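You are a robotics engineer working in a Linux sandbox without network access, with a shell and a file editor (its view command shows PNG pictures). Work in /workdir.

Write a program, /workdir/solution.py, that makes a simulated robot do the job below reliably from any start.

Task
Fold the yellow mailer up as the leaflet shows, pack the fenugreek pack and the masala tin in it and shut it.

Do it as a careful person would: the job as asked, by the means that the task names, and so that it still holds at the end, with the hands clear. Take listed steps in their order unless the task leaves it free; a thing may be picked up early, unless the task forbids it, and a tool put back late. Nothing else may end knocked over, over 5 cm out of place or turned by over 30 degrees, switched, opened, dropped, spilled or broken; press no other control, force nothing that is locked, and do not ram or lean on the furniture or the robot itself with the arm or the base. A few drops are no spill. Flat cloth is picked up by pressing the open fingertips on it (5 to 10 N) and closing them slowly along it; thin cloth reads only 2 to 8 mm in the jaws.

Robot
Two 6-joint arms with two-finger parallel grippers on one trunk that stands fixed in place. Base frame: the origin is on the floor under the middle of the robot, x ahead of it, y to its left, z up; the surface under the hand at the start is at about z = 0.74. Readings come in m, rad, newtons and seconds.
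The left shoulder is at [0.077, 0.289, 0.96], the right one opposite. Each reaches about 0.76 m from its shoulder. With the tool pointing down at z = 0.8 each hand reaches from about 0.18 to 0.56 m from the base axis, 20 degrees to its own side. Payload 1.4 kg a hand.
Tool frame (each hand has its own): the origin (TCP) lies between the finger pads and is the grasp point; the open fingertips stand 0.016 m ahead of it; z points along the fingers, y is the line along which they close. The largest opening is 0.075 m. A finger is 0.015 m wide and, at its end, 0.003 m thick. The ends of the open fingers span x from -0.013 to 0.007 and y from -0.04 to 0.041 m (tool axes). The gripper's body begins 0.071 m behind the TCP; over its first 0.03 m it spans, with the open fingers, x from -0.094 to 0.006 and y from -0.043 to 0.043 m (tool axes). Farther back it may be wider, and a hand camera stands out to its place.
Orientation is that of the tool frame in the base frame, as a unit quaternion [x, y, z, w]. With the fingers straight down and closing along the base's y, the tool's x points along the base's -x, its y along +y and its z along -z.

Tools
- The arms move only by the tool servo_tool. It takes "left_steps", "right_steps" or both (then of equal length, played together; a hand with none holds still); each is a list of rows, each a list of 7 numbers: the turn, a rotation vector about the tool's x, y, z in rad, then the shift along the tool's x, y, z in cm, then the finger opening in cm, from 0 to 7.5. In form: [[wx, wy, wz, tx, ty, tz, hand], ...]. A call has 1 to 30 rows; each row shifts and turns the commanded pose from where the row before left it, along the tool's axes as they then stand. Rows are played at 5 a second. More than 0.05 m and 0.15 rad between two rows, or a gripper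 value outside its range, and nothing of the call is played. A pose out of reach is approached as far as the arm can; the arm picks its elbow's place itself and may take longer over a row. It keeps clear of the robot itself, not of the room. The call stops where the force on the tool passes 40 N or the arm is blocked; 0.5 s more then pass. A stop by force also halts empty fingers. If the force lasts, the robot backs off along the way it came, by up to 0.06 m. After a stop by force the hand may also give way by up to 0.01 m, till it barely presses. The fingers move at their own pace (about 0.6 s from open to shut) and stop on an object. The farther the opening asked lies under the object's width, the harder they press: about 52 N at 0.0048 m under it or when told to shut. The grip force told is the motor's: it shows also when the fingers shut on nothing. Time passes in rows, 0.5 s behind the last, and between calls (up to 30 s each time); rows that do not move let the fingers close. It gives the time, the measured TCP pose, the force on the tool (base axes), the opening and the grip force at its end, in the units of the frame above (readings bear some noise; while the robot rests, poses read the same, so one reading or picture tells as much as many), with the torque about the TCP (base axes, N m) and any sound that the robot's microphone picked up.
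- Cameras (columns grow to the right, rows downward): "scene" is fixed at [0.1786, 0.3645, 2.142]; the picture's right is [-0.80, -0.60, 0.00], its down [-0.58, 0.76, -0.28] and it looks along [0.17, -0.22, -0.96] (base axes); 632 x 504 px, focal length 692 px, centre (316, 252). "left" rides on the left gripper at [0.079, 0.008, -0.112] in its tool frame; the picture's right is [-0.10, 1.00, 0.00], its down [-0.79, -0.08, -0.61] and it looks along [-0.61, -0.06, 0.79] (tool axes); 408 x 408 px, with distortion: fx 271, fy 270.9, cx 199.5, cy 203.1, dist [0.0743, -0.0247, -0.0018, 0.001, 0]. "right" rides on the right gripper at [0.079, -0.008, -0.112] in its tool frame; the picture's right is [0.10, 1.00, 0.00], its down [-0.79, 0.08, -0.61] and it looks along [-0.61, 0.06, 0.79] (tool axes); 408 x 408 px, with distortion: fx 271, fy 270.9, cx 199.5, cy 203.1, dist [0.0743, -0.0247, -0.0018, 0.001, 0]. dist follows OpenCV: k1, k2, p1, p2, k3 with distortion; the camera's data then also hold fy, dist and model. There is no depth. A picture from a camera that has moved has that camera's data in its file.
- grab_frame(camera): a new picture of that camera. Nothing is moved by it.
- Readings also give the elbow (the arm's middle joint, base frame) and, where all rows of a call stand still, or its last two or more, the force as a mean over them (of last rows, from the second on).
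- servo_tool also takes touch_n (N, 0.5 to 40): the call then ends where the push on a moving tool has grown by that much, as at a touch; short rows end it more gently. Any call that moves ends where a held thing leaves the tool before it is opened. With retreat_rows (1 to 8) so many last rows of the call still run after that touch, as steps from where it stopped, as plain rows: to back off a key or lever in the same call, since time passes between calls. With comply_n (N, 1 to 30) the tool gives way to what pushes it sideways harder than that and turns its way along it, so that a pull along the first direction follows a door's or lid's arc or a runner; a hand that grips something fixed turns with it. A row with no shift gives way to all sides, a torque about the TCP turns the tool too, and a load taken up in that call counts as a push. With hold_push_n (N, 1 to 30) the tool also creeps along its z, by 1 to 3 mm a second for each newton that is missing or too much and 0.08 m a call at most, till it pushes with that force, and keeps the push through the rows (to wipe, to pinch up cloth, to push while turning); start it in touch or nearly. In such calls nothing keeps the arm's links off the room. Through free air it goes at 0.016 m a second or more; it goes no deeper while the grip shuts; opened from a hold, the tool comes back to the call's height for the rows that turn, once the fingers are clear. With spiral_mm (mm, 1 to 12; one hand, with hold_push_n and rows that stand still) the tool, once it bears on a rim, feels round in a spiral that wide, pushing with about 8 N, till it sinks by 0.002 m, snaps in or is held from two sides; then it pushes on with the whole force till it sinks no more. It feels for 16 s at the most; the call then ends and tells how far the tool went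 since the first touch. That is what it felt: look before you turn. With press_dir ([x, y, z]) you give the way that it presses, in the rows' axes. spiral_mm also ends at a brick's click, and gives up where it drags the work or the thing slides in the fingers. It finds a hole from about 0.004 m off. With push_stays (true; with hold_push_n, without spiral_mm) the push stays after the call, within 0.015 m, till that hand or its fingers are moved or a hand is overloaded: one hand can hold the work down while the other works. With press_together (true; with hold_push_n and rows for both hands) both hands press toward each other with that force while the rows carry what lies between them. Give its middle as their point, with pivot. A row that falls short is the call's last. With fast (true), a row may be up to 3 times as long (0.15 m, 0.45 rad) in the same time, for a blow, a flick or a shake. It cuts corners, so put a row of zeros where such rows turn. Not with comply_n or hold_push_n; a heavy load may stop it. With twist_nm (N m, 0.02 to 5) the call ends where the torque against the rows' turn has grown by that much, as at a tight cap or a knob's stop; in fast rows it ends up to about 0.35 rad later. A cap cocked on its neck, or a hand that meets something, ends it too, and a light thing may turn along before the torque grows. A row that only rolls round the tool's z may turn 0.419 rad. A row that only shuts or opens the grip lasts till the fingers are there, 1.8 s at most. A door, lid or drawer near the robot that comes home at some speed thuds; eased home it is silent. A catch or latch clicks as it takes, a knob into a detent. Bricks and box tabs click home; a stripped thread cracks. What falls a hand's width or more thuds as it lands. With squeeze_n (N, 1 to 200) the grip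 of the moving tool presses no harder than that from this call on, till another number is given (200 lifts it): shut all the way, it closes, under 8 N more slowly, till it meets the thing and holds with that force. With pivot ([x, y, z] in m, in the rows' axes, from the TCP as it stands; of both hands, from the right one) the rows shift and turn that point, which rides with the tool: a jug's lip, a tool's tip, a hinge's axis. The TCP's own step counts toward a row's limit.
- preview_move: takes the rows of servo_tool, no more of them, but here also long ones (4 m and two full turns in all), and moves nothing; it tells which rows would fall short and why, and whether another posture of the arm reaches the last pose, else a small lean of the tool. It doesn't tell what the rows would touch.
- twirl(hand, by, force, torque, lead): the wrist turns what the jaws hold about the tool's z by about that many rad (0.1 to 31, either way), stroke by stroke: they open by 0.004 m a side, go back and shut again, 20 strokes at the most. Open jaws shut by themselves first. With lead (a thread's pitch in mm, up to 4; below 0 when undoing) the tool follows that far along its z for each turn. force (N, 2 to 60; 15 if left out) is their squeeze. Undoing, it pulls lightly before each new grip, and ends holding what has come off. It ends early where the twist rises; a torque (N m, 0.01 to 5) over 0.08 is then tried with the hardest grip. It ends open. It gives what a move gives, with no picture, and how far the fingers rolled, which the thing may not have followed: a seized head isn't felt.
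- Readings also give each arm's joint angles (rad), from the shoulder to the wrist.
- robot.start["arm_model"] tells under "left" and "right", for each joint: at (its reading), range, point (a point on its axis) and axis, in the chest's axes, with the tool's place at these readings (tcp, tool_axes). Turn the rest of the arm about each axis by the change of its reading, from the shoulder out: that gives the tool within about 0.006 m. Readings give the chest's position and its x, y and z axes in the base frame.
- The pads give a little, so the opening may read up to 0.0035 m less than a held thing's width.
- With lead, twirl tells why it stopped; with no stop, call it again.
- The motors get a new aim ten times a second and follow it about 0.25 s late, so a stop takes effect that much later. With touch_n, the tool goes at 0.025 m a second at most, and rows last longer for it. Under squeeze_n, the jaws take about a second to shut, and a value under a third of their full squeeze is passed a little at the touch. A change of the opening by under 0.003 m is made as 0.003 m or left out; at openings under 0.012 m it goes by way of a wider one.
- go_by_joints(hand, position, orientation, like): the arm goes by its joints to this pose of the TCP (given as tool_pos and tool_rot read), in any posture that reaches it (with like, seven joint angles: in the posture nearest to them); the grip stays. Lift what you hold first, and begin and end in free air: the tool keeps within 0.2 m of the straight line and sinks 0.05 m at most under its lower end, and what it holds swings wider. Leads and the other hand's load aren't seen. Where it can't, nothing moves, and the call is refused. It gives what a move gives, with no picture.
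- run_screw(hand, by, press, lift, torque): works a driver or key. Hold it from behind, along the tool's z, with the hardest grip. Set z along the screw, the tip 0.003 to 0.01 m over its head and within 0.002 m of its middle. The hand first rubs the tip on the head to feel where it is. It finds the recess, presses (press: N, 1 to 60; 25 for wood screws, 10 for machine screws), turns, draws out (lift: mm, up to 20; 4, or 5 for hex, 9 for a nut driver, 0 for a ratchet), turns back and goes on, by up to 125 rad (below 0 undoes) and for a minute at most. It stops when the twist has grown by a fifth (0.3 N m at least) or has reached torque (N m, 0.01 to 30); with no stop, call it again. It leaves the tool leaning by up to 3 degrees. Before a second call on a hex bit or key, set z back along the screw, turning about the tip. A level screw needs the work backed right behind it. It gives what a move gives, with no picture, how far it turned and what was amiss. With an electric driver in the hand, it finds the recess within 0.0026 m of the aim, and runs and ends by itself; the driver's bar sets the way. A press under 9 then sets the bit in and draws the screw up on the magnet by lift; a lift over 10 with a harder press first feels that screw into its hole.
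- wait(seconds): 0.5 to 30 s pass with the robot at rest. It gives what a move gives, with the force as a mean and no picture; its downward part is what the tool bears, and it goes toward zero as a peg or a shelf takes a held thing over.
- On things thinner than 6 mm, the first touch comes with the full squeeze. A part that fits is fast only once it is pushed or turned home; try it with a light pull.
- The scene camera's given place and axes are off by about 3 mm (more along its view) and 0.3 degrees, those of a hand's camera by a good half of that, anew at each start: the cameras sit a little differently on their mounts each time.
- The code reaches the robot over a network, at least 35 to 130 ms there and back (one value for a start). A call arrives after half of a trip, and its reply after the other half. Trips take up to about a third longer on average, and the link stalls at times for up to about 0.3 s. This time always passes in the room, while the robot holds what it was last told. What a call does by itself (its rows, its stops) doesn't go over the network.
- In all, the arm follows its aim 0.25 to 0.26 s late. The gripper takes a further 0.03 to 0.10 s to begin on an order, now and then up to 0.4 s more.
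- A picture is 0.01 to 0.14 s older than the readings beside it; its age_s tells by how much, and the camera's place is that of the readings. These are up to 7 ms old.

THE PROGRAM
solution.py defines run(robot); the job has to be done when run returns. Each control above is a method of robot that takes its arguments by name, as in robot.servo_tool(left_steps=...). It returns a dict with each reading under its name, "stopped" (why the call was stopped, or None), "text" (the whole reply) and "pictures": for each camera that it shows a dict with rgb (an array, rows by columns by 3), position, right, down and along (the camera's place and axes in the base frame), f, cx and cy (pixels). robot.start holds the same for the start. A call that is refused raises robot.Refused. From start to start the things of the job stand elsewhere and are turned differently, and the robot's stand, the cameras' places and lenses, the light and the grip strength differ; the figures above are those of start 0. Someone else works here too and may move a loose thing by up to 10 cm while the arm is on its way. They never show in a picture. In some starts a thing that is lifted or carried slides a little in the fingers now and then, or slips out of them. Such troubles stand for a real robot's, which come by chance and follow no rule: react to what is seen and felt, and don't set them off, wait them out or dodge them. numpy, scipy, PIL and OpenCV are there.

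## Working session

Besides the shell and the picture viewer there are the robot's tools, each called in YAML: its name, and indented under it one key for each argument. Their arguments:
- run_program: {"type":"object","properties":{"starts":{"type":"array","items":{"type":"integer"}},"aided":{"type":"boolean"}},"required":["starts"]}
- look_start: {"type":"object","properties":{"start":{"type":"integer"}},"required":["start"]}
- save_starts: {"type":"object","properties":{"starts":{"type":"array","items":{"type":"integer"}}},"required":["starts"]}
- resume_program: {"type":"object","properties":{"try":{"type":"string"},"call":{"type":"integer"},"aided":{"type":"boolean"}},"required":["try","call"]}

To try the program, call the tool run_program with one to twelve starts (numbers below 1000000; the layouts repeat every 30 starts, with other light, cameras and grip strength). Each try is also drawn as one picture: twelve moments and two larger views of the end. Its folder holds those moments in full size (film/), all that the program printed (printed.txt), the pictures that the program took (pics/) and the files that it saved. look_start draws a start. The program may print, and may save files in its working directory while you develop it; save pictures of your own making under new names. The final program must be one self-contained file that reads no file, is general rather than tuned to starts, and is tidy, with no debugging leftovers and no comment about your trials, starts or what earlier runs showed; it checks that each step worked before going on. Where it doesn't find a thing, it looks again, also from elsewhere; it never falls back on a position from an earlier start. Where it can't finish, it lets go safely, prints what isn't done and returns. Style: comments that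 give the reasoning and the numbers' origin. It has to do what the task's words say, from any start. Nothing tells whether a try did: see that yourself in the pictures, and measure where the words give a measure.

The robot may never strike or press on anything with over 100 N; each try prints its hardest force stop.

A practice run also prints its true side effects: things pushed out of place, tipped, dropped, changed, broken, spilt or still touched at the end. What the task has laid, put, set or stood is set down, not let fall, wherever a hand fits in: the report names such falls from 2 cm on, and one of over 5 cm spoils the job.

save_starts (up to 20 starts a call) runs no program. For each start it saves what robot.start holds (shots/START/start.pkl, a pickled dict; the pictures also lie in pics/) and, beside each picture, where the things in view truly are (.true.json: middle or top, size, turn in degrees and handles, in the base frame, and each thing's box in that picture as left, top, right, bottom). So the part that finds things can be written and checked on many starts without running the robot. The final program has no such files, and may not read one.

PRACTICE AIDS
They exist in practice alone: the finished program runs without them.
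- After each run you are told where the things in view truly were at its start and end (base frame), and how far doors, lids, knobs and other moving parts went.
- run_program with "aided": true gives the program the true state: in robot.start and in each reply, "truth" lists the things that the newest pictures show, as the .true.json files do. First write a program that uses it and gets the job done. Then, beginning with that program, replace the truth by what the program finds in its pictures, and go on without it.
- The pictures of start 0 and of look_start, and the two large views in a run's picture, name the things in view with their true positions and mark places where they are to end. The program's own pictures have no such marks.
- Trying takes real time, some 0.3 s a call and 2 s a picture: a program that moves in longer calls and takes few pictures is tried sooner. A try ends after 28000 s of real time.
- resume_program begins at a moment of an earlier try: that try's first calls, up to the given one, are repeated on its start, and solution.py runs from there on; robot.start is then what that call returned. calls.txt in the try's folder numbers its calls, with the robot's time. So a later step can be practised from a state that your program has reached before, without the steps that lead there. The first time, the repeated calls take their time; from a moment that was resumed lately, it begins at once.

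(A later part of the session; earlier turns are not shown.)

```bash
cd /workdir; cat src/e_job.py
```

```text
# ---------------------------------------------------------------- the job
FRONT, BACK = 'front wall', 'back wall'
WINGS = ('left wing', 'right wing')
SIDEWAYS = [(s * a, b) for s in (-1, 1) for a in (35, 45, 55, 65, 75) for b in (-20, -10, 0, 10, 20, 30)]
FLOOR_SPOTS = [(u, v, 0) for u in (-80, -40, 0, 40, 80) for v in (-30, 0, 25)]
WALL_SPOTS = [(u, v, 0) for u in (-158, 158) for v in (-25, 0, 20)]
PLACES = np.array([(x, y, yaw) for x in (*range(270, 320, 10), *range(320, 490, 20)) for y in range(-80, 410, 40) for yaw in range(-135, -50, 10)], float)
LID_SPOTS = [(side + ' wing', (s * 130, 200), (s * 122, 200)) for side, s in SIGN.items()] + [('flap', (u, 265)) for u in (-68, 68)]
HOME = np.array([400, 190, -113])


PERCHES = lattice((100, -520, 960), (460, 680, 1140), 60)


def aimed(eyes, target, roll):
    """Tool poses that put the camera at these places and the target into the free upper half of its picture."""
    along = unit(target - eyes)
    level = unit(np.cross(Z, along))
    axes = np.stack([np.cross(level, along), level, along], -1) @ spin(Z, np.radians(roll)) @ spin(Y, np.radians(17))
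    return frame(axes, eyes) @ shift((-79, 0, 112))


class Job(Sight):
    def perch(self, hand, boxes, far=400, watch=None, shun=None):
        """Send a hand to wait beside the box, with its camera on it, out of the scene camera's way and clear of the
        postures that the other arm is to take."""
        points = np.vstack([moved(box, cloud(self.angles)[::20]) for box in boxes])
        target, watch = moved(boxes[-1], (0, 45, 20)), points if watch is None else watch
        poses = np.vstack([aimed(PERCHES, target, roll) for roll in (-40, 0, 40, 140, 180, 220)])
        q, margin = hand.roughly(poses)
        good = (margin > 0.15) & (trunk_gap(poses) > 25)
        poses, q = poses[good], q[good]
        hull, links = moved(poses, HULL), bones(forward(hand.side, q)[1])
        near = cKDTree(points).query(hull[:, ::3])[0].min(-1)
        arm = np.concatenate([links[:, 3:], moved(poses, BLOCKS.mean(1)), poses[:, None, :3, 3]], 1) - self.eye
        aside = np.sqrt(np.maximum((arm ** 2).sum(-1)[..., None] - (arm @ unit(watch - self.eye).T) ** 2, 0)).min(1)
        sight = moved(poses, (79, 0, -112)) - target
        cost = 12 * (aside < 65).mean(1) + abs(np.linalg.norm(sight, axis=1) - far) / 80 + abs(unit(sight)[:, 2] - 0.62) * 4 \
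            + np.maximum(150 - near, 0) / 25 + joint_distance(q, hand.goal) / 600 \
            + np.maximum((poses[:, 1, 3] - target[1]) * SIGN[hand.side] + 100, 0) / 10 \
            + 99 * ((self.ground.above(hull).min(-1) < 30) | (hull[..., 2].min(-1) < TABLE + 60) | (links[..., 1].min(-1) < -560))
        best = np.argsort(cost)[:300]
        others = [self.hands[other(hand.side)].q, *([] if shun is None else shun)]
        gap = np.min([arms_gap(hand.side, q[best], one) for one in others], 0)
        best = best[(cost[best] + np.maximum(70 - gap, 0) / 5).argmin()]
        if joint_distance(q[best], hand.goal) > 30:
            self.travel(hand, poses[best], 75)

    def review(self):
        """Both hands aside, the one that lies on top first, and a look with all three cameras."""
        for hand in sorted(self.hands.values(), key=lambda hand: -hand.pose()[2, 3]):
            self.perch(hand, [self.box])
        self.survey()

    def get_bearings(self):
        """Find the blank and what stands around it, with both arms far out of the picture."""
        self.eye = camera_pose(self.robot.start['pictures']['scene'])[:3, 3]
        for wide in (False, True):
            if wide:
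                for hand in sorted(self.hands.values(), key=lambda hand: -abs(hand.pose()[1, 3])):
                    self.perch(hand, [self.box], 560, flat(lattice((230, -420), (700, 520), 60)) + TABLE * Z)
            view = self.view('scene')
            self.box = lying(*find_blank(view)[1])
            self.ground = Ground(view, self.box, [find_item(view, name)[1] for name in ITEMS])
        self.review()

    def plan(self, work, hold=None, drags=2):
        """Choose hand and ways.  Where the box lies badly for all of them, it is first drawn to a better place."""
        for attempt in range(drags + 1):
            best = choose(self.hands, self.box, self.ground, work, hold)
            if attempt == drags or (best and best[0] > work.merit.max() + (hold.merit.max() - 1.3 if hold else 0) + 0.5):
                break
            haul = None
            with suppress(Trouble):
                haul = self.better_place(work, hold, best[0] + 0.45 if best else -9)
            if haul is None:
                break
            self.drag(*haul)
        if best is None:
            raise Trouble('no way to get at it')
        note('plan %.2f %s room %.0f' % (best[0], best[1], work.room[best[2]]), hold and self.tell(hold.poses[best[3], 0]), self.tell(work.poses[best[2], 1]))
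        _, side, i, j = best
        idle, q = self.hands[other(side)], self.hands[side].roughly(self.box @ work.poses[i])[0]
        if not hold and arms_gap(side, q, idle.q).min() < 50:
            self.perch(idle, [self.box], shun=q)
        return self.hands[side], i, j

    def better_place(self, work, hold, least):
        """(goal, hand, poses) of a haul to where the ways score better, or towards there; or None."""
        standing, start = self.angle(FRONT) >= 36, place_of(self.box)
        held = {**self.angles, FRONT: max(self.angle(FRONT), 80)}
        ways = pinch_ways(FRONT, [self.angles, held], held) if standing else \
            hold_ways([self.angles] * 2, [(u, 95 * (self.angle('floor') > 8), abs(u) / 250) for u in (-50, 0, 50)])
        here = {side: ways.ranked(hand, self.box, self.ground, 0.08, 999) for side, hand in self.hands.items()}
        # A fingertip pressed on the floor cannot turn the blank.
        places = PLACES if standing else np.unique(PLACES * (1, 1, 0) + start * Z, axis=0)
        places = places[self.ground.bears(lying(*places.T), self.angles)]
        toll = sum(np.linalg.norm((places - to) * (1, 1, 3), axis=1) for to in (start, HOME)) / 500
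        hope = [max(work.hope(hand, lying(*place), self.ground) for hand in self.hands.values()) for place in places] - toll
        best, worth = None, -9
        for i in np.argsort(-hope)[:20]:
            found = choose(self.hands, lying(*places[i]), self.ground, work, hold, 0.13)
            for share in (1, 0.7, 0.4) if found and found[0] > least else ():
                goal, value = start + (places[i] - start) * share, found[0] - toll[i] - 3 * (1 - share)
                if value > worth and abs(goal - start).max() > 8 and (carrier := self.carrier(ways, here, goal)):
                    best, worth = (goal, *carrier), value
        return best

    def carrier(self, ways, here, goal):
        """The best (hand, poses) that can draw the box from where it lies to a goal, or None."""
        found, heading = [], unit(moved(inverse(self.box), lying(*goal)[:3, 3]))
        for side, hand in self.hands.items() if self.ground.bears(lying(*goal), self.angles) else ():
            there = {i: (score, q) for score, i, q in ways.ranked(hand, lying(*goal), self.ground, 0.08, 999)}
            # A pressed finger that points the way it goes digs in.
            found += [(score + there[i][0] - ways.press / 4 * max(ways.poses[i, 0, :3, 2] @ heading, 0), side, i)
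                      for score, i, q in here[side] if i in there and abs(q - there[i][1]).max() < 2]
        return found and (self.hands[max(found)[1]], ways.poses[max(found)[2]])

    def drag(self, goal, hand, poses):
        """Draw the box over the table: by a wall that stands up, else by a fingertip pressed on its floor."""
        note('drag', place_of(self.box), goal)
        ends, pinned = np.array([self.box, lying(*goal)]), len(poses) == 1
        self.perch(self.hands[other(hand.side)], ends, shun=hand.roughly(ends @ poses[-1])[0])
        self.brace(hand, poses, 12 if pinned else 0)
        steps = [inverse(self.box) @ lying(*p) for p in np.linspace(place_of(self.box), goal, 4)]
        force = 7 * unit(steps[-1][:3, 3]) - 12 * Z if pinned else NO_FORCE
        self.move(hand, [(step @ poses[-1], 0, force) for step in steps], step=16, swing=0.06)
        self.box = lying(*goal)
        self.unbrace(hand)
        self.review()

    def pinch(self, hand, near, held, force=NO_FORCE):
        self.move(hand, [near], step=15, hold=1)
        self.move(hand, [(near, 16), (held, 0, force)], step=5, hold=4, squeeze_n=40)
        if hand.width < 1:
            raise Trouble('the jaws shut on nothing')

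    def let_go(self, hand, pose):
        self.move(hand, [(pose, 26)] * 4 + [pose @ shift(-45 * Z)], hold=0)

    def brace(self, hand, poses, press=None):
        """Take hold of the box: one pose pins it to the table, several grip its front wall."""
        self.holds[hand.side] = poses
        if len(poses) == 1:
            self.travel(hand, self.box @ shift(25 * Z) @ poses[0], 0)
            self.move(hand, [shift(8 * Z) @ poses[0], poses[0]], hold=1)
            self.move(hand, [(poses[0], None, -part * (press or 16) * Z) for part in (0.3, 0.6, 1)])
        else:
            self.travel(hand, self.box @ poses[0], 44)
            self.look(hand)
            self.pinch(hand, poses[1], poses[2], -(10 if press is None else press) * Z)

    def unbrace(self, hand):
        poses, pose = self.holds.pop(hand.side), self.at(hand)
        if len(poses) == 1:
            self.move(hand, [(pose, None, -8 * Z), pose, shift(20 * Z) @ pose], hold=0)
        else:
            self.let_go(hand, poses[2])

    def engage(self, hand, down, press):
        """Press the open fingertips down and shut the jaws slowly.  Tells whether they hold the ear by two edges."""
        self.move(hand, [down, (down, None, -3 * Z)], hold=1)
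        self.move(hand, [(down, None, -press * part * Z) for part in (0.5, 1)], hold=1)
        widths = np.arange(Bite.SPAN - 8, max(hand.width - 2, Bite.SPAN), 3)[::-1]
        self.move(hand, [(down, width, -press * Z) for width in widths], hold=2, squeeze_n=28)
        return hand.width > Bite.SPAN - 3.5

    def bite(self):
        tilts = {tilt: bite_ways(self.angles, tilt) for tilt in (62, 52, 42)}
        self.plan(tilts[42])
        most = next((tilt for tilt in (62, 52) if (choose(self.hands, self.box, self.ground, tilts[tilt]) or [-9])[0] > 0.9), 42)
        hand, i, _ = self.plan(tilts[most], drags=0)
        bite = tilts[most].details[i]
        self.travel(hand, self.box @ bite.pose(0, 28), 75)
        for tilt, press in ((-0.5, 18), (1.5, 22), (-2, 18), (0.5, 24)):
            self.look(hand)
            self.move(hand, [(bite.pose(tilt, 9), 75)], step=20)
            self.settle(hand)
            try:
                held = self.engage(hand, bite.pose(tilt), press)
            except Trouble as trouble:
                note(trouble)
                held = self.engage(hand, bite.pose(tilt), 13)
            note(' engaged', tilt, '%.1f' % hand.width)
            if held:
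                with suppress(Slip):
                    self.move(hand, [(bite.pose(tilt), None, -15 * Z) for tilt in np.linspace(0, most, 7)[1:]], swing=0.045, hold=0, squeeze_n=28)
                note(' levered', most, '%.1f' % hand.width)
                if hand.width > Bite.SPAN - 5:
                    break
            # The inner finger may stick in the cut: the outer one, now on top of the card, levers it out.
            self.move(hand, [(bite.pose(0), Bite.SPAN - 10, -6 * Z), (bite.pose(-9, 4), None, -10 * Z), bite.pose(-9, 8), (bite.pose(0, 28), 75)], hold=0)
        else:
            raise Trouble('the jaws got no hold')
        self.wait(2)
        back = bite.pose(most - 24)
        self.move(hand, [(back, None, -6 * Z)], swing=0.07, hold=0, squeeze_n=28)
        self.move(hand, [back, (back, hand.width + 4)], hold=2)
        self.move(hand, [back @ shift(-14 * Z), (bite.pose(most - 30, 45), 75)], hold=0)
        self.review()

    def fold(self, name, changes, entry, holds, back, press=0):
        """Pinch a panel and carry it through these changes of the creases, then part of the way back."""
        path = [dict(self.angles)] + [{**self.angles, **change} for change in changes]
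        entry = {**self.angles, **entry}
        work = pinch_ways(name, path, entry)
        hold = holds and holds(path)
        hand, i, j = self.plan(work, hold)
        helper = self.hands[other(hand.side)]
        if hold:
            self.brace(helper, hold.poses[j])
        self.travel(hand, self.box @ work.poses[i, 0], 44)
        self.look(hand)
        self.pinch(hand, *work.poses[i, 1:3], -press * Z)
        parts = np.linspace(0, 1, 13)
        arc = [folded(between([entry] + path[1:], part))[INDEX[name]] @ work.details[i] for part in parts]
        self.move(hand, [(pose, 0, -press * Z) for pose in arc[1:]], step=14)
        self.wait(4)
        arc = [pose for pose, part in zip(arc, parts) if part >= back][::-1]
        self.move(hand, [(pose, 0, -press / 2 * Z) for pose in arc])
        self.let_go(hand, arc[-1])
        if hold:
            self.unbrace(helper)
        self.review()

    def shove(self, hand, work, i, path, spring, force=0):
        """Push the card along a path and follow it back as far as it springs.  The force, which the arm would not
        give by itself, grows from a fourth on the way to the whole at the end."""
        self.travel(hand, self.box @ work.poses[i, 0], 0)
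        self.look(hand)
        self.move(hand, [work.poses[i, 1]], step=15, hold=0)
        span = max(abs(goal - path[0].get(name, 0)) for name, goal in path[-1].items())
        parts = np.linspace(0, 1, int(span / 8) + 2)
        arc = [pushing(path, *work.details[i], part) for part in parts]
        normals = [folded(between(path, part))[INDEX[work.details[i][0][0]], :3, 2] for part in parts]
        self.move(hand, [(pose, 0, force * min(part, 0.25) * normal) for pose, part, normal in zip(arc, parts, normals)], step=14)
        self.move(hand, [(arc[-1], 0, force * part * unit(normals[-1] - 0.3 * Z)) for part in np.minimum(np.arange(0.25, 2, 0.1), 1)])
        back = [pose for pose, part in zip(arc, parts) if (1 - part) * span < spring + 15][::-1]
        self.move(hand, back + [back[-1] @ shift(-45 * Z)], hold=0)

    def push(self, changes, spots, holds, touching=(), spring=65, sways=((0, 0),), leans=LEANS, force=0):
        path = [dict(self.angles)] + [{**self.angles, **change} for change in changes]
        work, hold = push_ways(path, spots, touching, sways, leans), holds and holds(path)
        hand, i, j = self.plan(work, hold)
        holder = self.hands[other(hand.side)]
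        if hold:
            self.brace(holder, hold.poses[j])
        self.shove(hand, work, i, path, spring, force)
        if hold:
            self.unbrace(holder)
        self.review()

    def ear(self, side, wall, inward):
        s, name, up = SIGN[side], f'{side} {wall.split()[0]} ear', self.angles[wall]
        start = self.angles.get(name, 0)
        changes = [{name: start + (142 - start) * part, wall: up + give} for part, give in ((.25, 4), (.5, 1), (.75, -4), (1, -8))]
        if wall == FRONT:
            spots, sways = [(name, (s * (143 - inward), -84), (s * (138 - inward), -84))], [(0, 0), (-25 * s, 0)]
        else:
            spots, sways = [(name, (s * (145 - inward), 98), (s * (142 - inward), 98))], [(-30 * s, -25), (-50 * s, -20)]
        self.push(changes, spots, pins(FLOOR_SPOTS + [(-s * 125, v, 0.5) for v in (-20, 10)]), (), 60, sways)

    def beside(self, hand, ways):
        """The best way for a hand while the other one stays where it is."""
        for _, i, q in ways.ranked(hand, self.box, self.ground, 0.08):
            if arms_gap(hand.side, q, self.hands[other(hand.side)].q).min() > 15:
                return i
        raise Trouble('no way past the other arm')

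    def raise_side(self, side):
        """The box is lifted by its front wall, so that a fingertip gets under the flat side wall and can push it up."""
        work = roll_ways(Roll.RAISE, side, {**self.angles, FRONT: 81})
        hold = grip_ways([self.angles] + [stage[0] for stage in work.stages[2:]], 81)
        hand, i, j = self.plan(work, hold)
        holder, roll, grip = self.hands[other(hand.side)], work.details[i], hold.poses[j, 2]
        self.brace(holder, hold.poses[j])
        self.angles[FRONT] = 81
        self.travel(hand, self.box @ work.poses[i, 0], 0)
        self.look(hand)
        if roll.flat:
            self.move(holder, [shift(34 * Z) @ grip], step=8, hold=0)
            self.move(hand, [work.poses[i, 0] @ shift(35 * Z)], step=15, hold=1)
            self.settle(hand)
            self.move(hand, [work.poses[i, 1]], step=10)
            self.move(holder, [grip, (grip, None, -10 * Z)], step=6, hold=0)
        self.move(hand, [roll.at(step)[:2] for step in np.linspace(0, 3, 13)], step=14)
        self.wait(2)
        back = [roll.at(step)[0] for step in np.linspace(3, 1, 5)]
        self.move(hand, back + [back[-1] @ shift(-45 * Z)], hold=0)
        self.unbrace(holder)
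        self.review()

    def nudge(self, hand, change, *choices):
        """A light push on the lid while the other hand holds the box; choices: lists of spots, the better first."""
        path = [dict(self.angles), {**self.angles, **change}]
        for spots in choices:
            with suppress(Trouble):
                ways = push_ways(path, spots, (BACK, 'lid'), leans=SIDEWAYS + LEANS[::2])
                i = self.beside(hand, ways)
                break
        else:
            raise Trouble('no way to nudge the lid')
        note('nudge', ways.details[i][0], self.tell(ways.poses[i, 1]))
        self.shove(hand, ways, i, path, 20)

    def locked(self, side):
        return self.angle(side + ' wall top', side + ' inner wall') > 165

    def roll(self, side):
        wing, second = side + ' wing', self.locked(other(side))
        lid = {BACK: 88, 'lid': 4, wing: 2} if second else {BACK: 88, 'lid': max(self.angle('lid'), 9), wing: self.angle(wing) + 4}
        work = roll_ways(Roll.OVER, side, {**self.angles, FRONT: 87, **lid})
        hold = grip_ways([self.angles] + [stage[0] for stage in work.stages[2:]])
        hand, i, j = self.plan(work, hold)
        holder, roll = self.hands[other(hand.side)], work.details[i]
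        self.brace(holder, hold.poses[j])
        self.angles[FRONT] = 87
        if second:
            self.nudge(hand, {'lid': -8, wing: -18}, [(wing, (SIGN[side] * 134, v)) for v in (195, 210)])
            self.angles.update({'lid': 2, wing: 0})
        elif self.angle(BACK) < 80:
            self.nudge(hand, {BACK: 94}, LID_SPOTS[2:], LID_SPOTS)
            self.angles[BACK] = 84
        self.travel(hand, self.box @ work.poses[i, 0], 0)
        self.look(hand)
        self.move(hand, [roll.at(step)[:2] for step in np.arange(0, 2.1, 0.2)], step=12, hold=0, squeeze_n=200)
        clicks = self.clicks
        self.insist(hand, roll, 2, 8, 20, squeeze_n=35)
        with suppress(Slip):
            self.move(hand, [roll.at(step)[:2] for step in (8.25, 8.5, 8.75)] + [(roll.at(9)[0], 0)], hold=8, squeeze_n=28)
        end = roll.at(10)[0]
        for squeeze, press in ((20, 0), (12, 12), (30, 22)):
            if self.clicks == clicks:
                with suppress(Slip):
                    self.move(hand, [(end, 0, -press * Z)], hold=5, swing=0.04, squeeze_n=squeeze)
        self.move(hand, [(end, hand.width + 20)] * 4 + [end @ shift(-75 * Z)], hold=0, squeeze_n=200)
        if self.clicks > clicks:
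            top = upright(roll.heading, 0, roll.ahead, (SIGN[side] * 97.5, -10, 66))
            self.move(hand, [(shift(15 * Z) @ top, 0)] * 3)
            self.settle(hand)
            for press in (0, 8, 14, 20, 26):
                self.move(hand, [(top, 0, -press * Z)], step=8)
            self.move(hand, [top, shift(20 * Z) @ top], hold=0)
        self.unbrace(holder)
        self.review()

    def picks(self, hand, item, size):
        """For each grip, the tool pose with the least roll that takes the item where it lies, or None."""
        found, card = [], moved(self.box, cloud(self.angles))
        for lean, flip in GRIPS:
            poses = np.array([item @ side_grip(size, lean, roll, flip) for roll in (0, 5, -5, 10, -10)])
            stops = np.stack([poses, shift(60 * Z) @ poses], 1)
            good = (hand.roughly(stops)[1].min(1) > 0.12) & (trunk_gap(stops).min(1) > 15) \
                & (self.ground.above(moved(poses, CORNERS)).min(1) > 0) & (body_gap(moved(inverse(poses), card)).min(1) > 12)
            found.append(poses[good.argmax()] if good.any() else None)
        return found

    def pack(self, name, rest):
        size = ITEMS[name][0]
        work, item = place_ways(self.angles, size, rest), self.find(name)
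        work.barred = {side: np.array([pose is None for pose in self.picks(hand, item, size)])[work.details]
                       for side, hand in self.hands.items()}
        hand, i, _ = self.plan(work)
        for _ in range(4):
            pose = self.picks(hand, item, size)[work.details[i]]
            if pose is None:
                raise Trouble(f'the {name} is out of reach')
            self.travel(hand, shift(60 * Z) @ pose, 75)
            item, before = self.find(name, hand, item), item
            if np.linalg.norm(item[:3, 3] - before[:3, 3]) < 25:
                break
        pose = inverse(self.box) @ item @ inverse(before) @ pose
        self.move(hand, [shift(25 * Z) @ pose], step=20)
        self.settle(hand)
        self.move(hand, [pose], step=10)
        self.move(hand, [(pose, size[1] - 10)], hold=6, squeeze_n=9)
        note(' holds %.1f' % hand.width)
        hand.load = moved(inverse(side_grip(size, GRIPS[work.details[i]][0], 0, GRIPS[work.details[i]][1])),
                          lattice((-size[0] / 2, -size[1] / 2, 0), (size[0] / 2, size[1] / 2, size[2]), 20))
        try:
            self.move(hand, [shift(60 * Z) @ pose], step=15, squeeze_n=9)
            if abs(hand.width - size[1]) > 6:
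                raise Trouble(f'the {name} is not in the jaws')
            self.travel(hand, self.box @ work.poses[i, 0], size[1] - 10, 0.6, 9)
            self.look(hand)
            self.move(hand, [work.poses[i, 0]], squeeze_n=9)
            self.settle(hand)
            down = work.poses[i, 2]
            self.move(hand, [shift(8 * Z) @ down], step=12, hold=1, squeeze_n=9)
            self.move(hand, [down, (down, None, -3 * Z)], step=4, squeeze_n=9)
        finally:
            hand.load = hand.load[:0]
        self.move(hand, [(down, size[1] + 8)] * 3 + [shift(15 * Z) @ work.poses[i, 0]], hold=0, squeeze_n=200)
        self.review()

    def angle(self, *names):
        return sum(self.angles.get(name, 0) for name in names)

    def work_off(self, *steps):
        """Steps are (what, due, act, tries).  The first that is due is done, till the pictures show none due.  One that
        has just failed waits for the others, which may get the box into a better place."""
        tried, failed = dict.fromkeys([step[0] for step in steps], 0), set()
        while due := [step for step in steps if step[1]()]:
            left = [step for step in due if tried[step[0]] < step[3]]
            if not left:
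                raise Trouble(due[0][0])
            what, _, act, _ = min(left, key=lambda step: step[0] in failed)
            note('--', what, tried[what])
            tried[what] += 1
            try:
                self.attempt(what, act, tried[what] - 1)
                failed.clear()
            except Trouble as trouble:
                note('TROUBLE', trouble)
                failed.add(what)
                self.back_off()

    def attempt(self, what, act, count):
        act(count)

    def back_off(self):
        """Both hands let go and draw back along their fingers."""
        for hand in sorted(self.hands.values(), key=lambda hand: hand.side in self.holds):
            if np.linalg.norm(self.at(hand)[:2, 3]) < 290:
                pose, opening = self.at(hand), 0 if hand.width < 1 else min(75, hand.width + 20)
                with suppress(Trouble):
                    self.move(hand, [pose] * 2 + [(pose, opening)] * 3 + [pose @ shift(-45 * Z)], hold=0, squeeze_n=200)
        self.holds.clear()
        self.review()

    def tip(self):
        """The two halves of the blank balance each other about the back wall's crease, so a light touch on that wall
        lays it down and puts the front wall up in the air, where the jaws can get at it."""
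        spots = [(BACK, (u, 108)) for u in (-70, 0, 70)] + [('lid', (u, 160)) for u in (-60, 60)]
        self.push([{'floor': self.angle(BACK)}], spots, None, (BACK, 'lid'), -10)

    def raise_front(self, to):
        slope = self.angle('floor', FRONT)
        steep = max(slope, min(slope + 42, 80))
        floor = np.degrees(np.arcsin(np.clip(sin(self.angle('floor')) - 51 / 123 * (sin(steep) - sin(slope)), 0, 1)))
        self.fold(FRONT, [{'floor': 0, FRONT: 88}, {'floor': 0, FRONT: to}], {'floor': floor, FRONT: steep - floor}, None, 0.5, 8)

    def lift_lid(self, to, holds):
        """The lid's own crease gives elastically under the push, by 16 degrees in the end."""
        self.push([{BACK: (self.angle(BACK) + to) / 2, 'lid': 8}, {BACK: to, 'lid': 16}], LID_SPOTS, pins(holds),
                  (BACK, 'lid'), 0.45 * to, [(0, 0), (0, -20), (0, -40)], SIDEWAYS)

    def crease_back(self):
        self.push([{BACK: 150}], [(BACK, (u, 112)) for u in (-82, 82)], pins(WALL_SPOTS), (BACK, 'lid', 'left back ear', 'right back ear'),
                  60, [(0, 0), (0, -20), (0, -40)], SIDEWAYS, 22)

    def raise_walls(self):
        angle = self.angle
        self.work_off(
            ('back wall not lifted', lambda: angle(BACK) < 15 and angle(FRONT) < 36, lambda _: self.bite(), 8),
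            ('blank not tipped', lambda: angle(BACK) >= 15 and angle('floor') < 8 and angle(FRONT) < 36, lambda _: self.tip(), 5),
            ('front wall not up', lambda: (angle('floor') >= 8 or angle(FRONT) >= 36) and angle(FRONT) < 76,
             lambda attempt: self.raise_front(140 + attempt), 5))
        self.work_off(('lid not lifted', lambda: angle(BACK) < 64, lambda _: self.lift_lid(136, WALL_SPOTS), 5),
                      ('back wall not up', lambda: 64 <= angle(BACK) < 84, lambda _: self.crease_back(), 3))

    def fold_ears(self):
        def fold_in(side, wall):
            name = f'{side} {wall.split()[0]} ear'
            return f'{name} not in', lambda: self.angle(name) < 74, lambda attempt: self.ear(side, wall, 5 * attempt), 4

        self.work_off(*(fold_in(side, wall) for side in SIDES for wall in (FRONT, BACK)))

    def lock_sides(self):
        def lift(side):
            return f'{side} wall not lifted', lambda: self.angle(side + ' outer wall') < 25, lambda _: self.raise_side(side), 3

        def lock(side):
            return f'{side} wall not locked', lambda: not self.locked(side), lambda _: self.roll(side), 2

        self.work_off(lift(RIGHT), lift(LEFT))
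        self.work_off(lock(RIGHT), lock(LEFT))

    def fill(self):
        self.work_off((PACK + ' not packed', lambda: not self.packed(PACK), lambda _: self.pack(PACK, HALF), 3))
        self.work_off((TIN + ' not packed', lambda: not self.packed(TIN), lambda _: self.pack(TIN, HALF + 18), 3))

    def wing(self, side, to):
        s, name, lid = SIGN[side], side + ' wing', self.angle('lid')
        start = self.angle(name)
        changes = [{name: start + (to - start) * part, 'lid': lid + give} for part, give in ((.25, 8), (.5, 3), (.75, -4), (1, -9))]
        self.push(changes, [(name, (s * 139, 184), (s * 134, 184))], grip_ways, (), 60, [(-30 * s, -25), (-50 * s, -20), (-45 * s, -45)])

    def fold_flaps(self):
        angle = self.angle

        def fold_in(side):
            return f'{side} wing not folded', lambda: angle(side + ' wing') < 80, lambda attempt: self.wing(side, 157 + 3 * attempt), 3

        self.work_off(fold_in(RIGHT), fold_in(LEFT))
        self.work_off(('flap not bent', lambda: angle('flap') < 35 or angle('lid') > 9, lambda _: self.fold('flap', [{'flap': 50, 'lid': -12}, {'flap': 100, 'lid': -10}], {}, grip_ways, 0.55), 2))

    def shut(self):
        """Jaws astride the ridge squeeze the flap past the right angle and keep it so, till its end is inside the
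        front wall.  Springing back against that wall, it holds the lid shut."""
        lid, flap, level = self.angle('lid'), self.angle('flap'), 180 - self.angle(BACK)
        keys = [(lid, flap, -44 * cos(flap) - 8, 12, 44, 8), (lid, max(flap, 90), 0, 8, 44, 0), (lid, max(flap, 112), 20, 2, 45, 0),
                (lid, 139, 37, 0, 46, 0), (45, 139, 37, 0, 46, 0), (70, 136, 36, 0, 44, 0), (76, 104, 30, 0, 20, 0),
                (83, 95, 26, 0, 6, 12), (level, 90, 24, 0, -3, 18)]
        work = astride_ways(keys, self.angles)
        hand, i, _ = self.plan(work)
        way = work.details[i]
        self.travel(hand, self.box @ work.poses[i, 0], way.at(0)[1])
        self.look(hand)
        self.move(hand, [way.at(0)[:2]], step=15)
        self.settle(hand)
        self.insist(hand, way, 0, 3, 12, squeeze_n=30)
        for key in np.arange(3, 8, 0.5):
            with suppress(Slip):
                self.move(hand, [(*way.at(key + more)[:2], -min(key + more - 3, 1) * 2 * Z) for more in (0.125, 0.25, 0.375, 0.5)], step=10, hold=0, squeeze_n=30)
        end = way.at(8)[0]
        for press in (8, 14, 20):
            self.move(hand, [(end, None, -press * Z)], hold=4)
        self.wait(5)
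        self.move(hand, [end, shift(15 * Z) @ end], step=4)
        self.move(hand, [shift(110 * Z) @ end], step=15)
        self.review()
```

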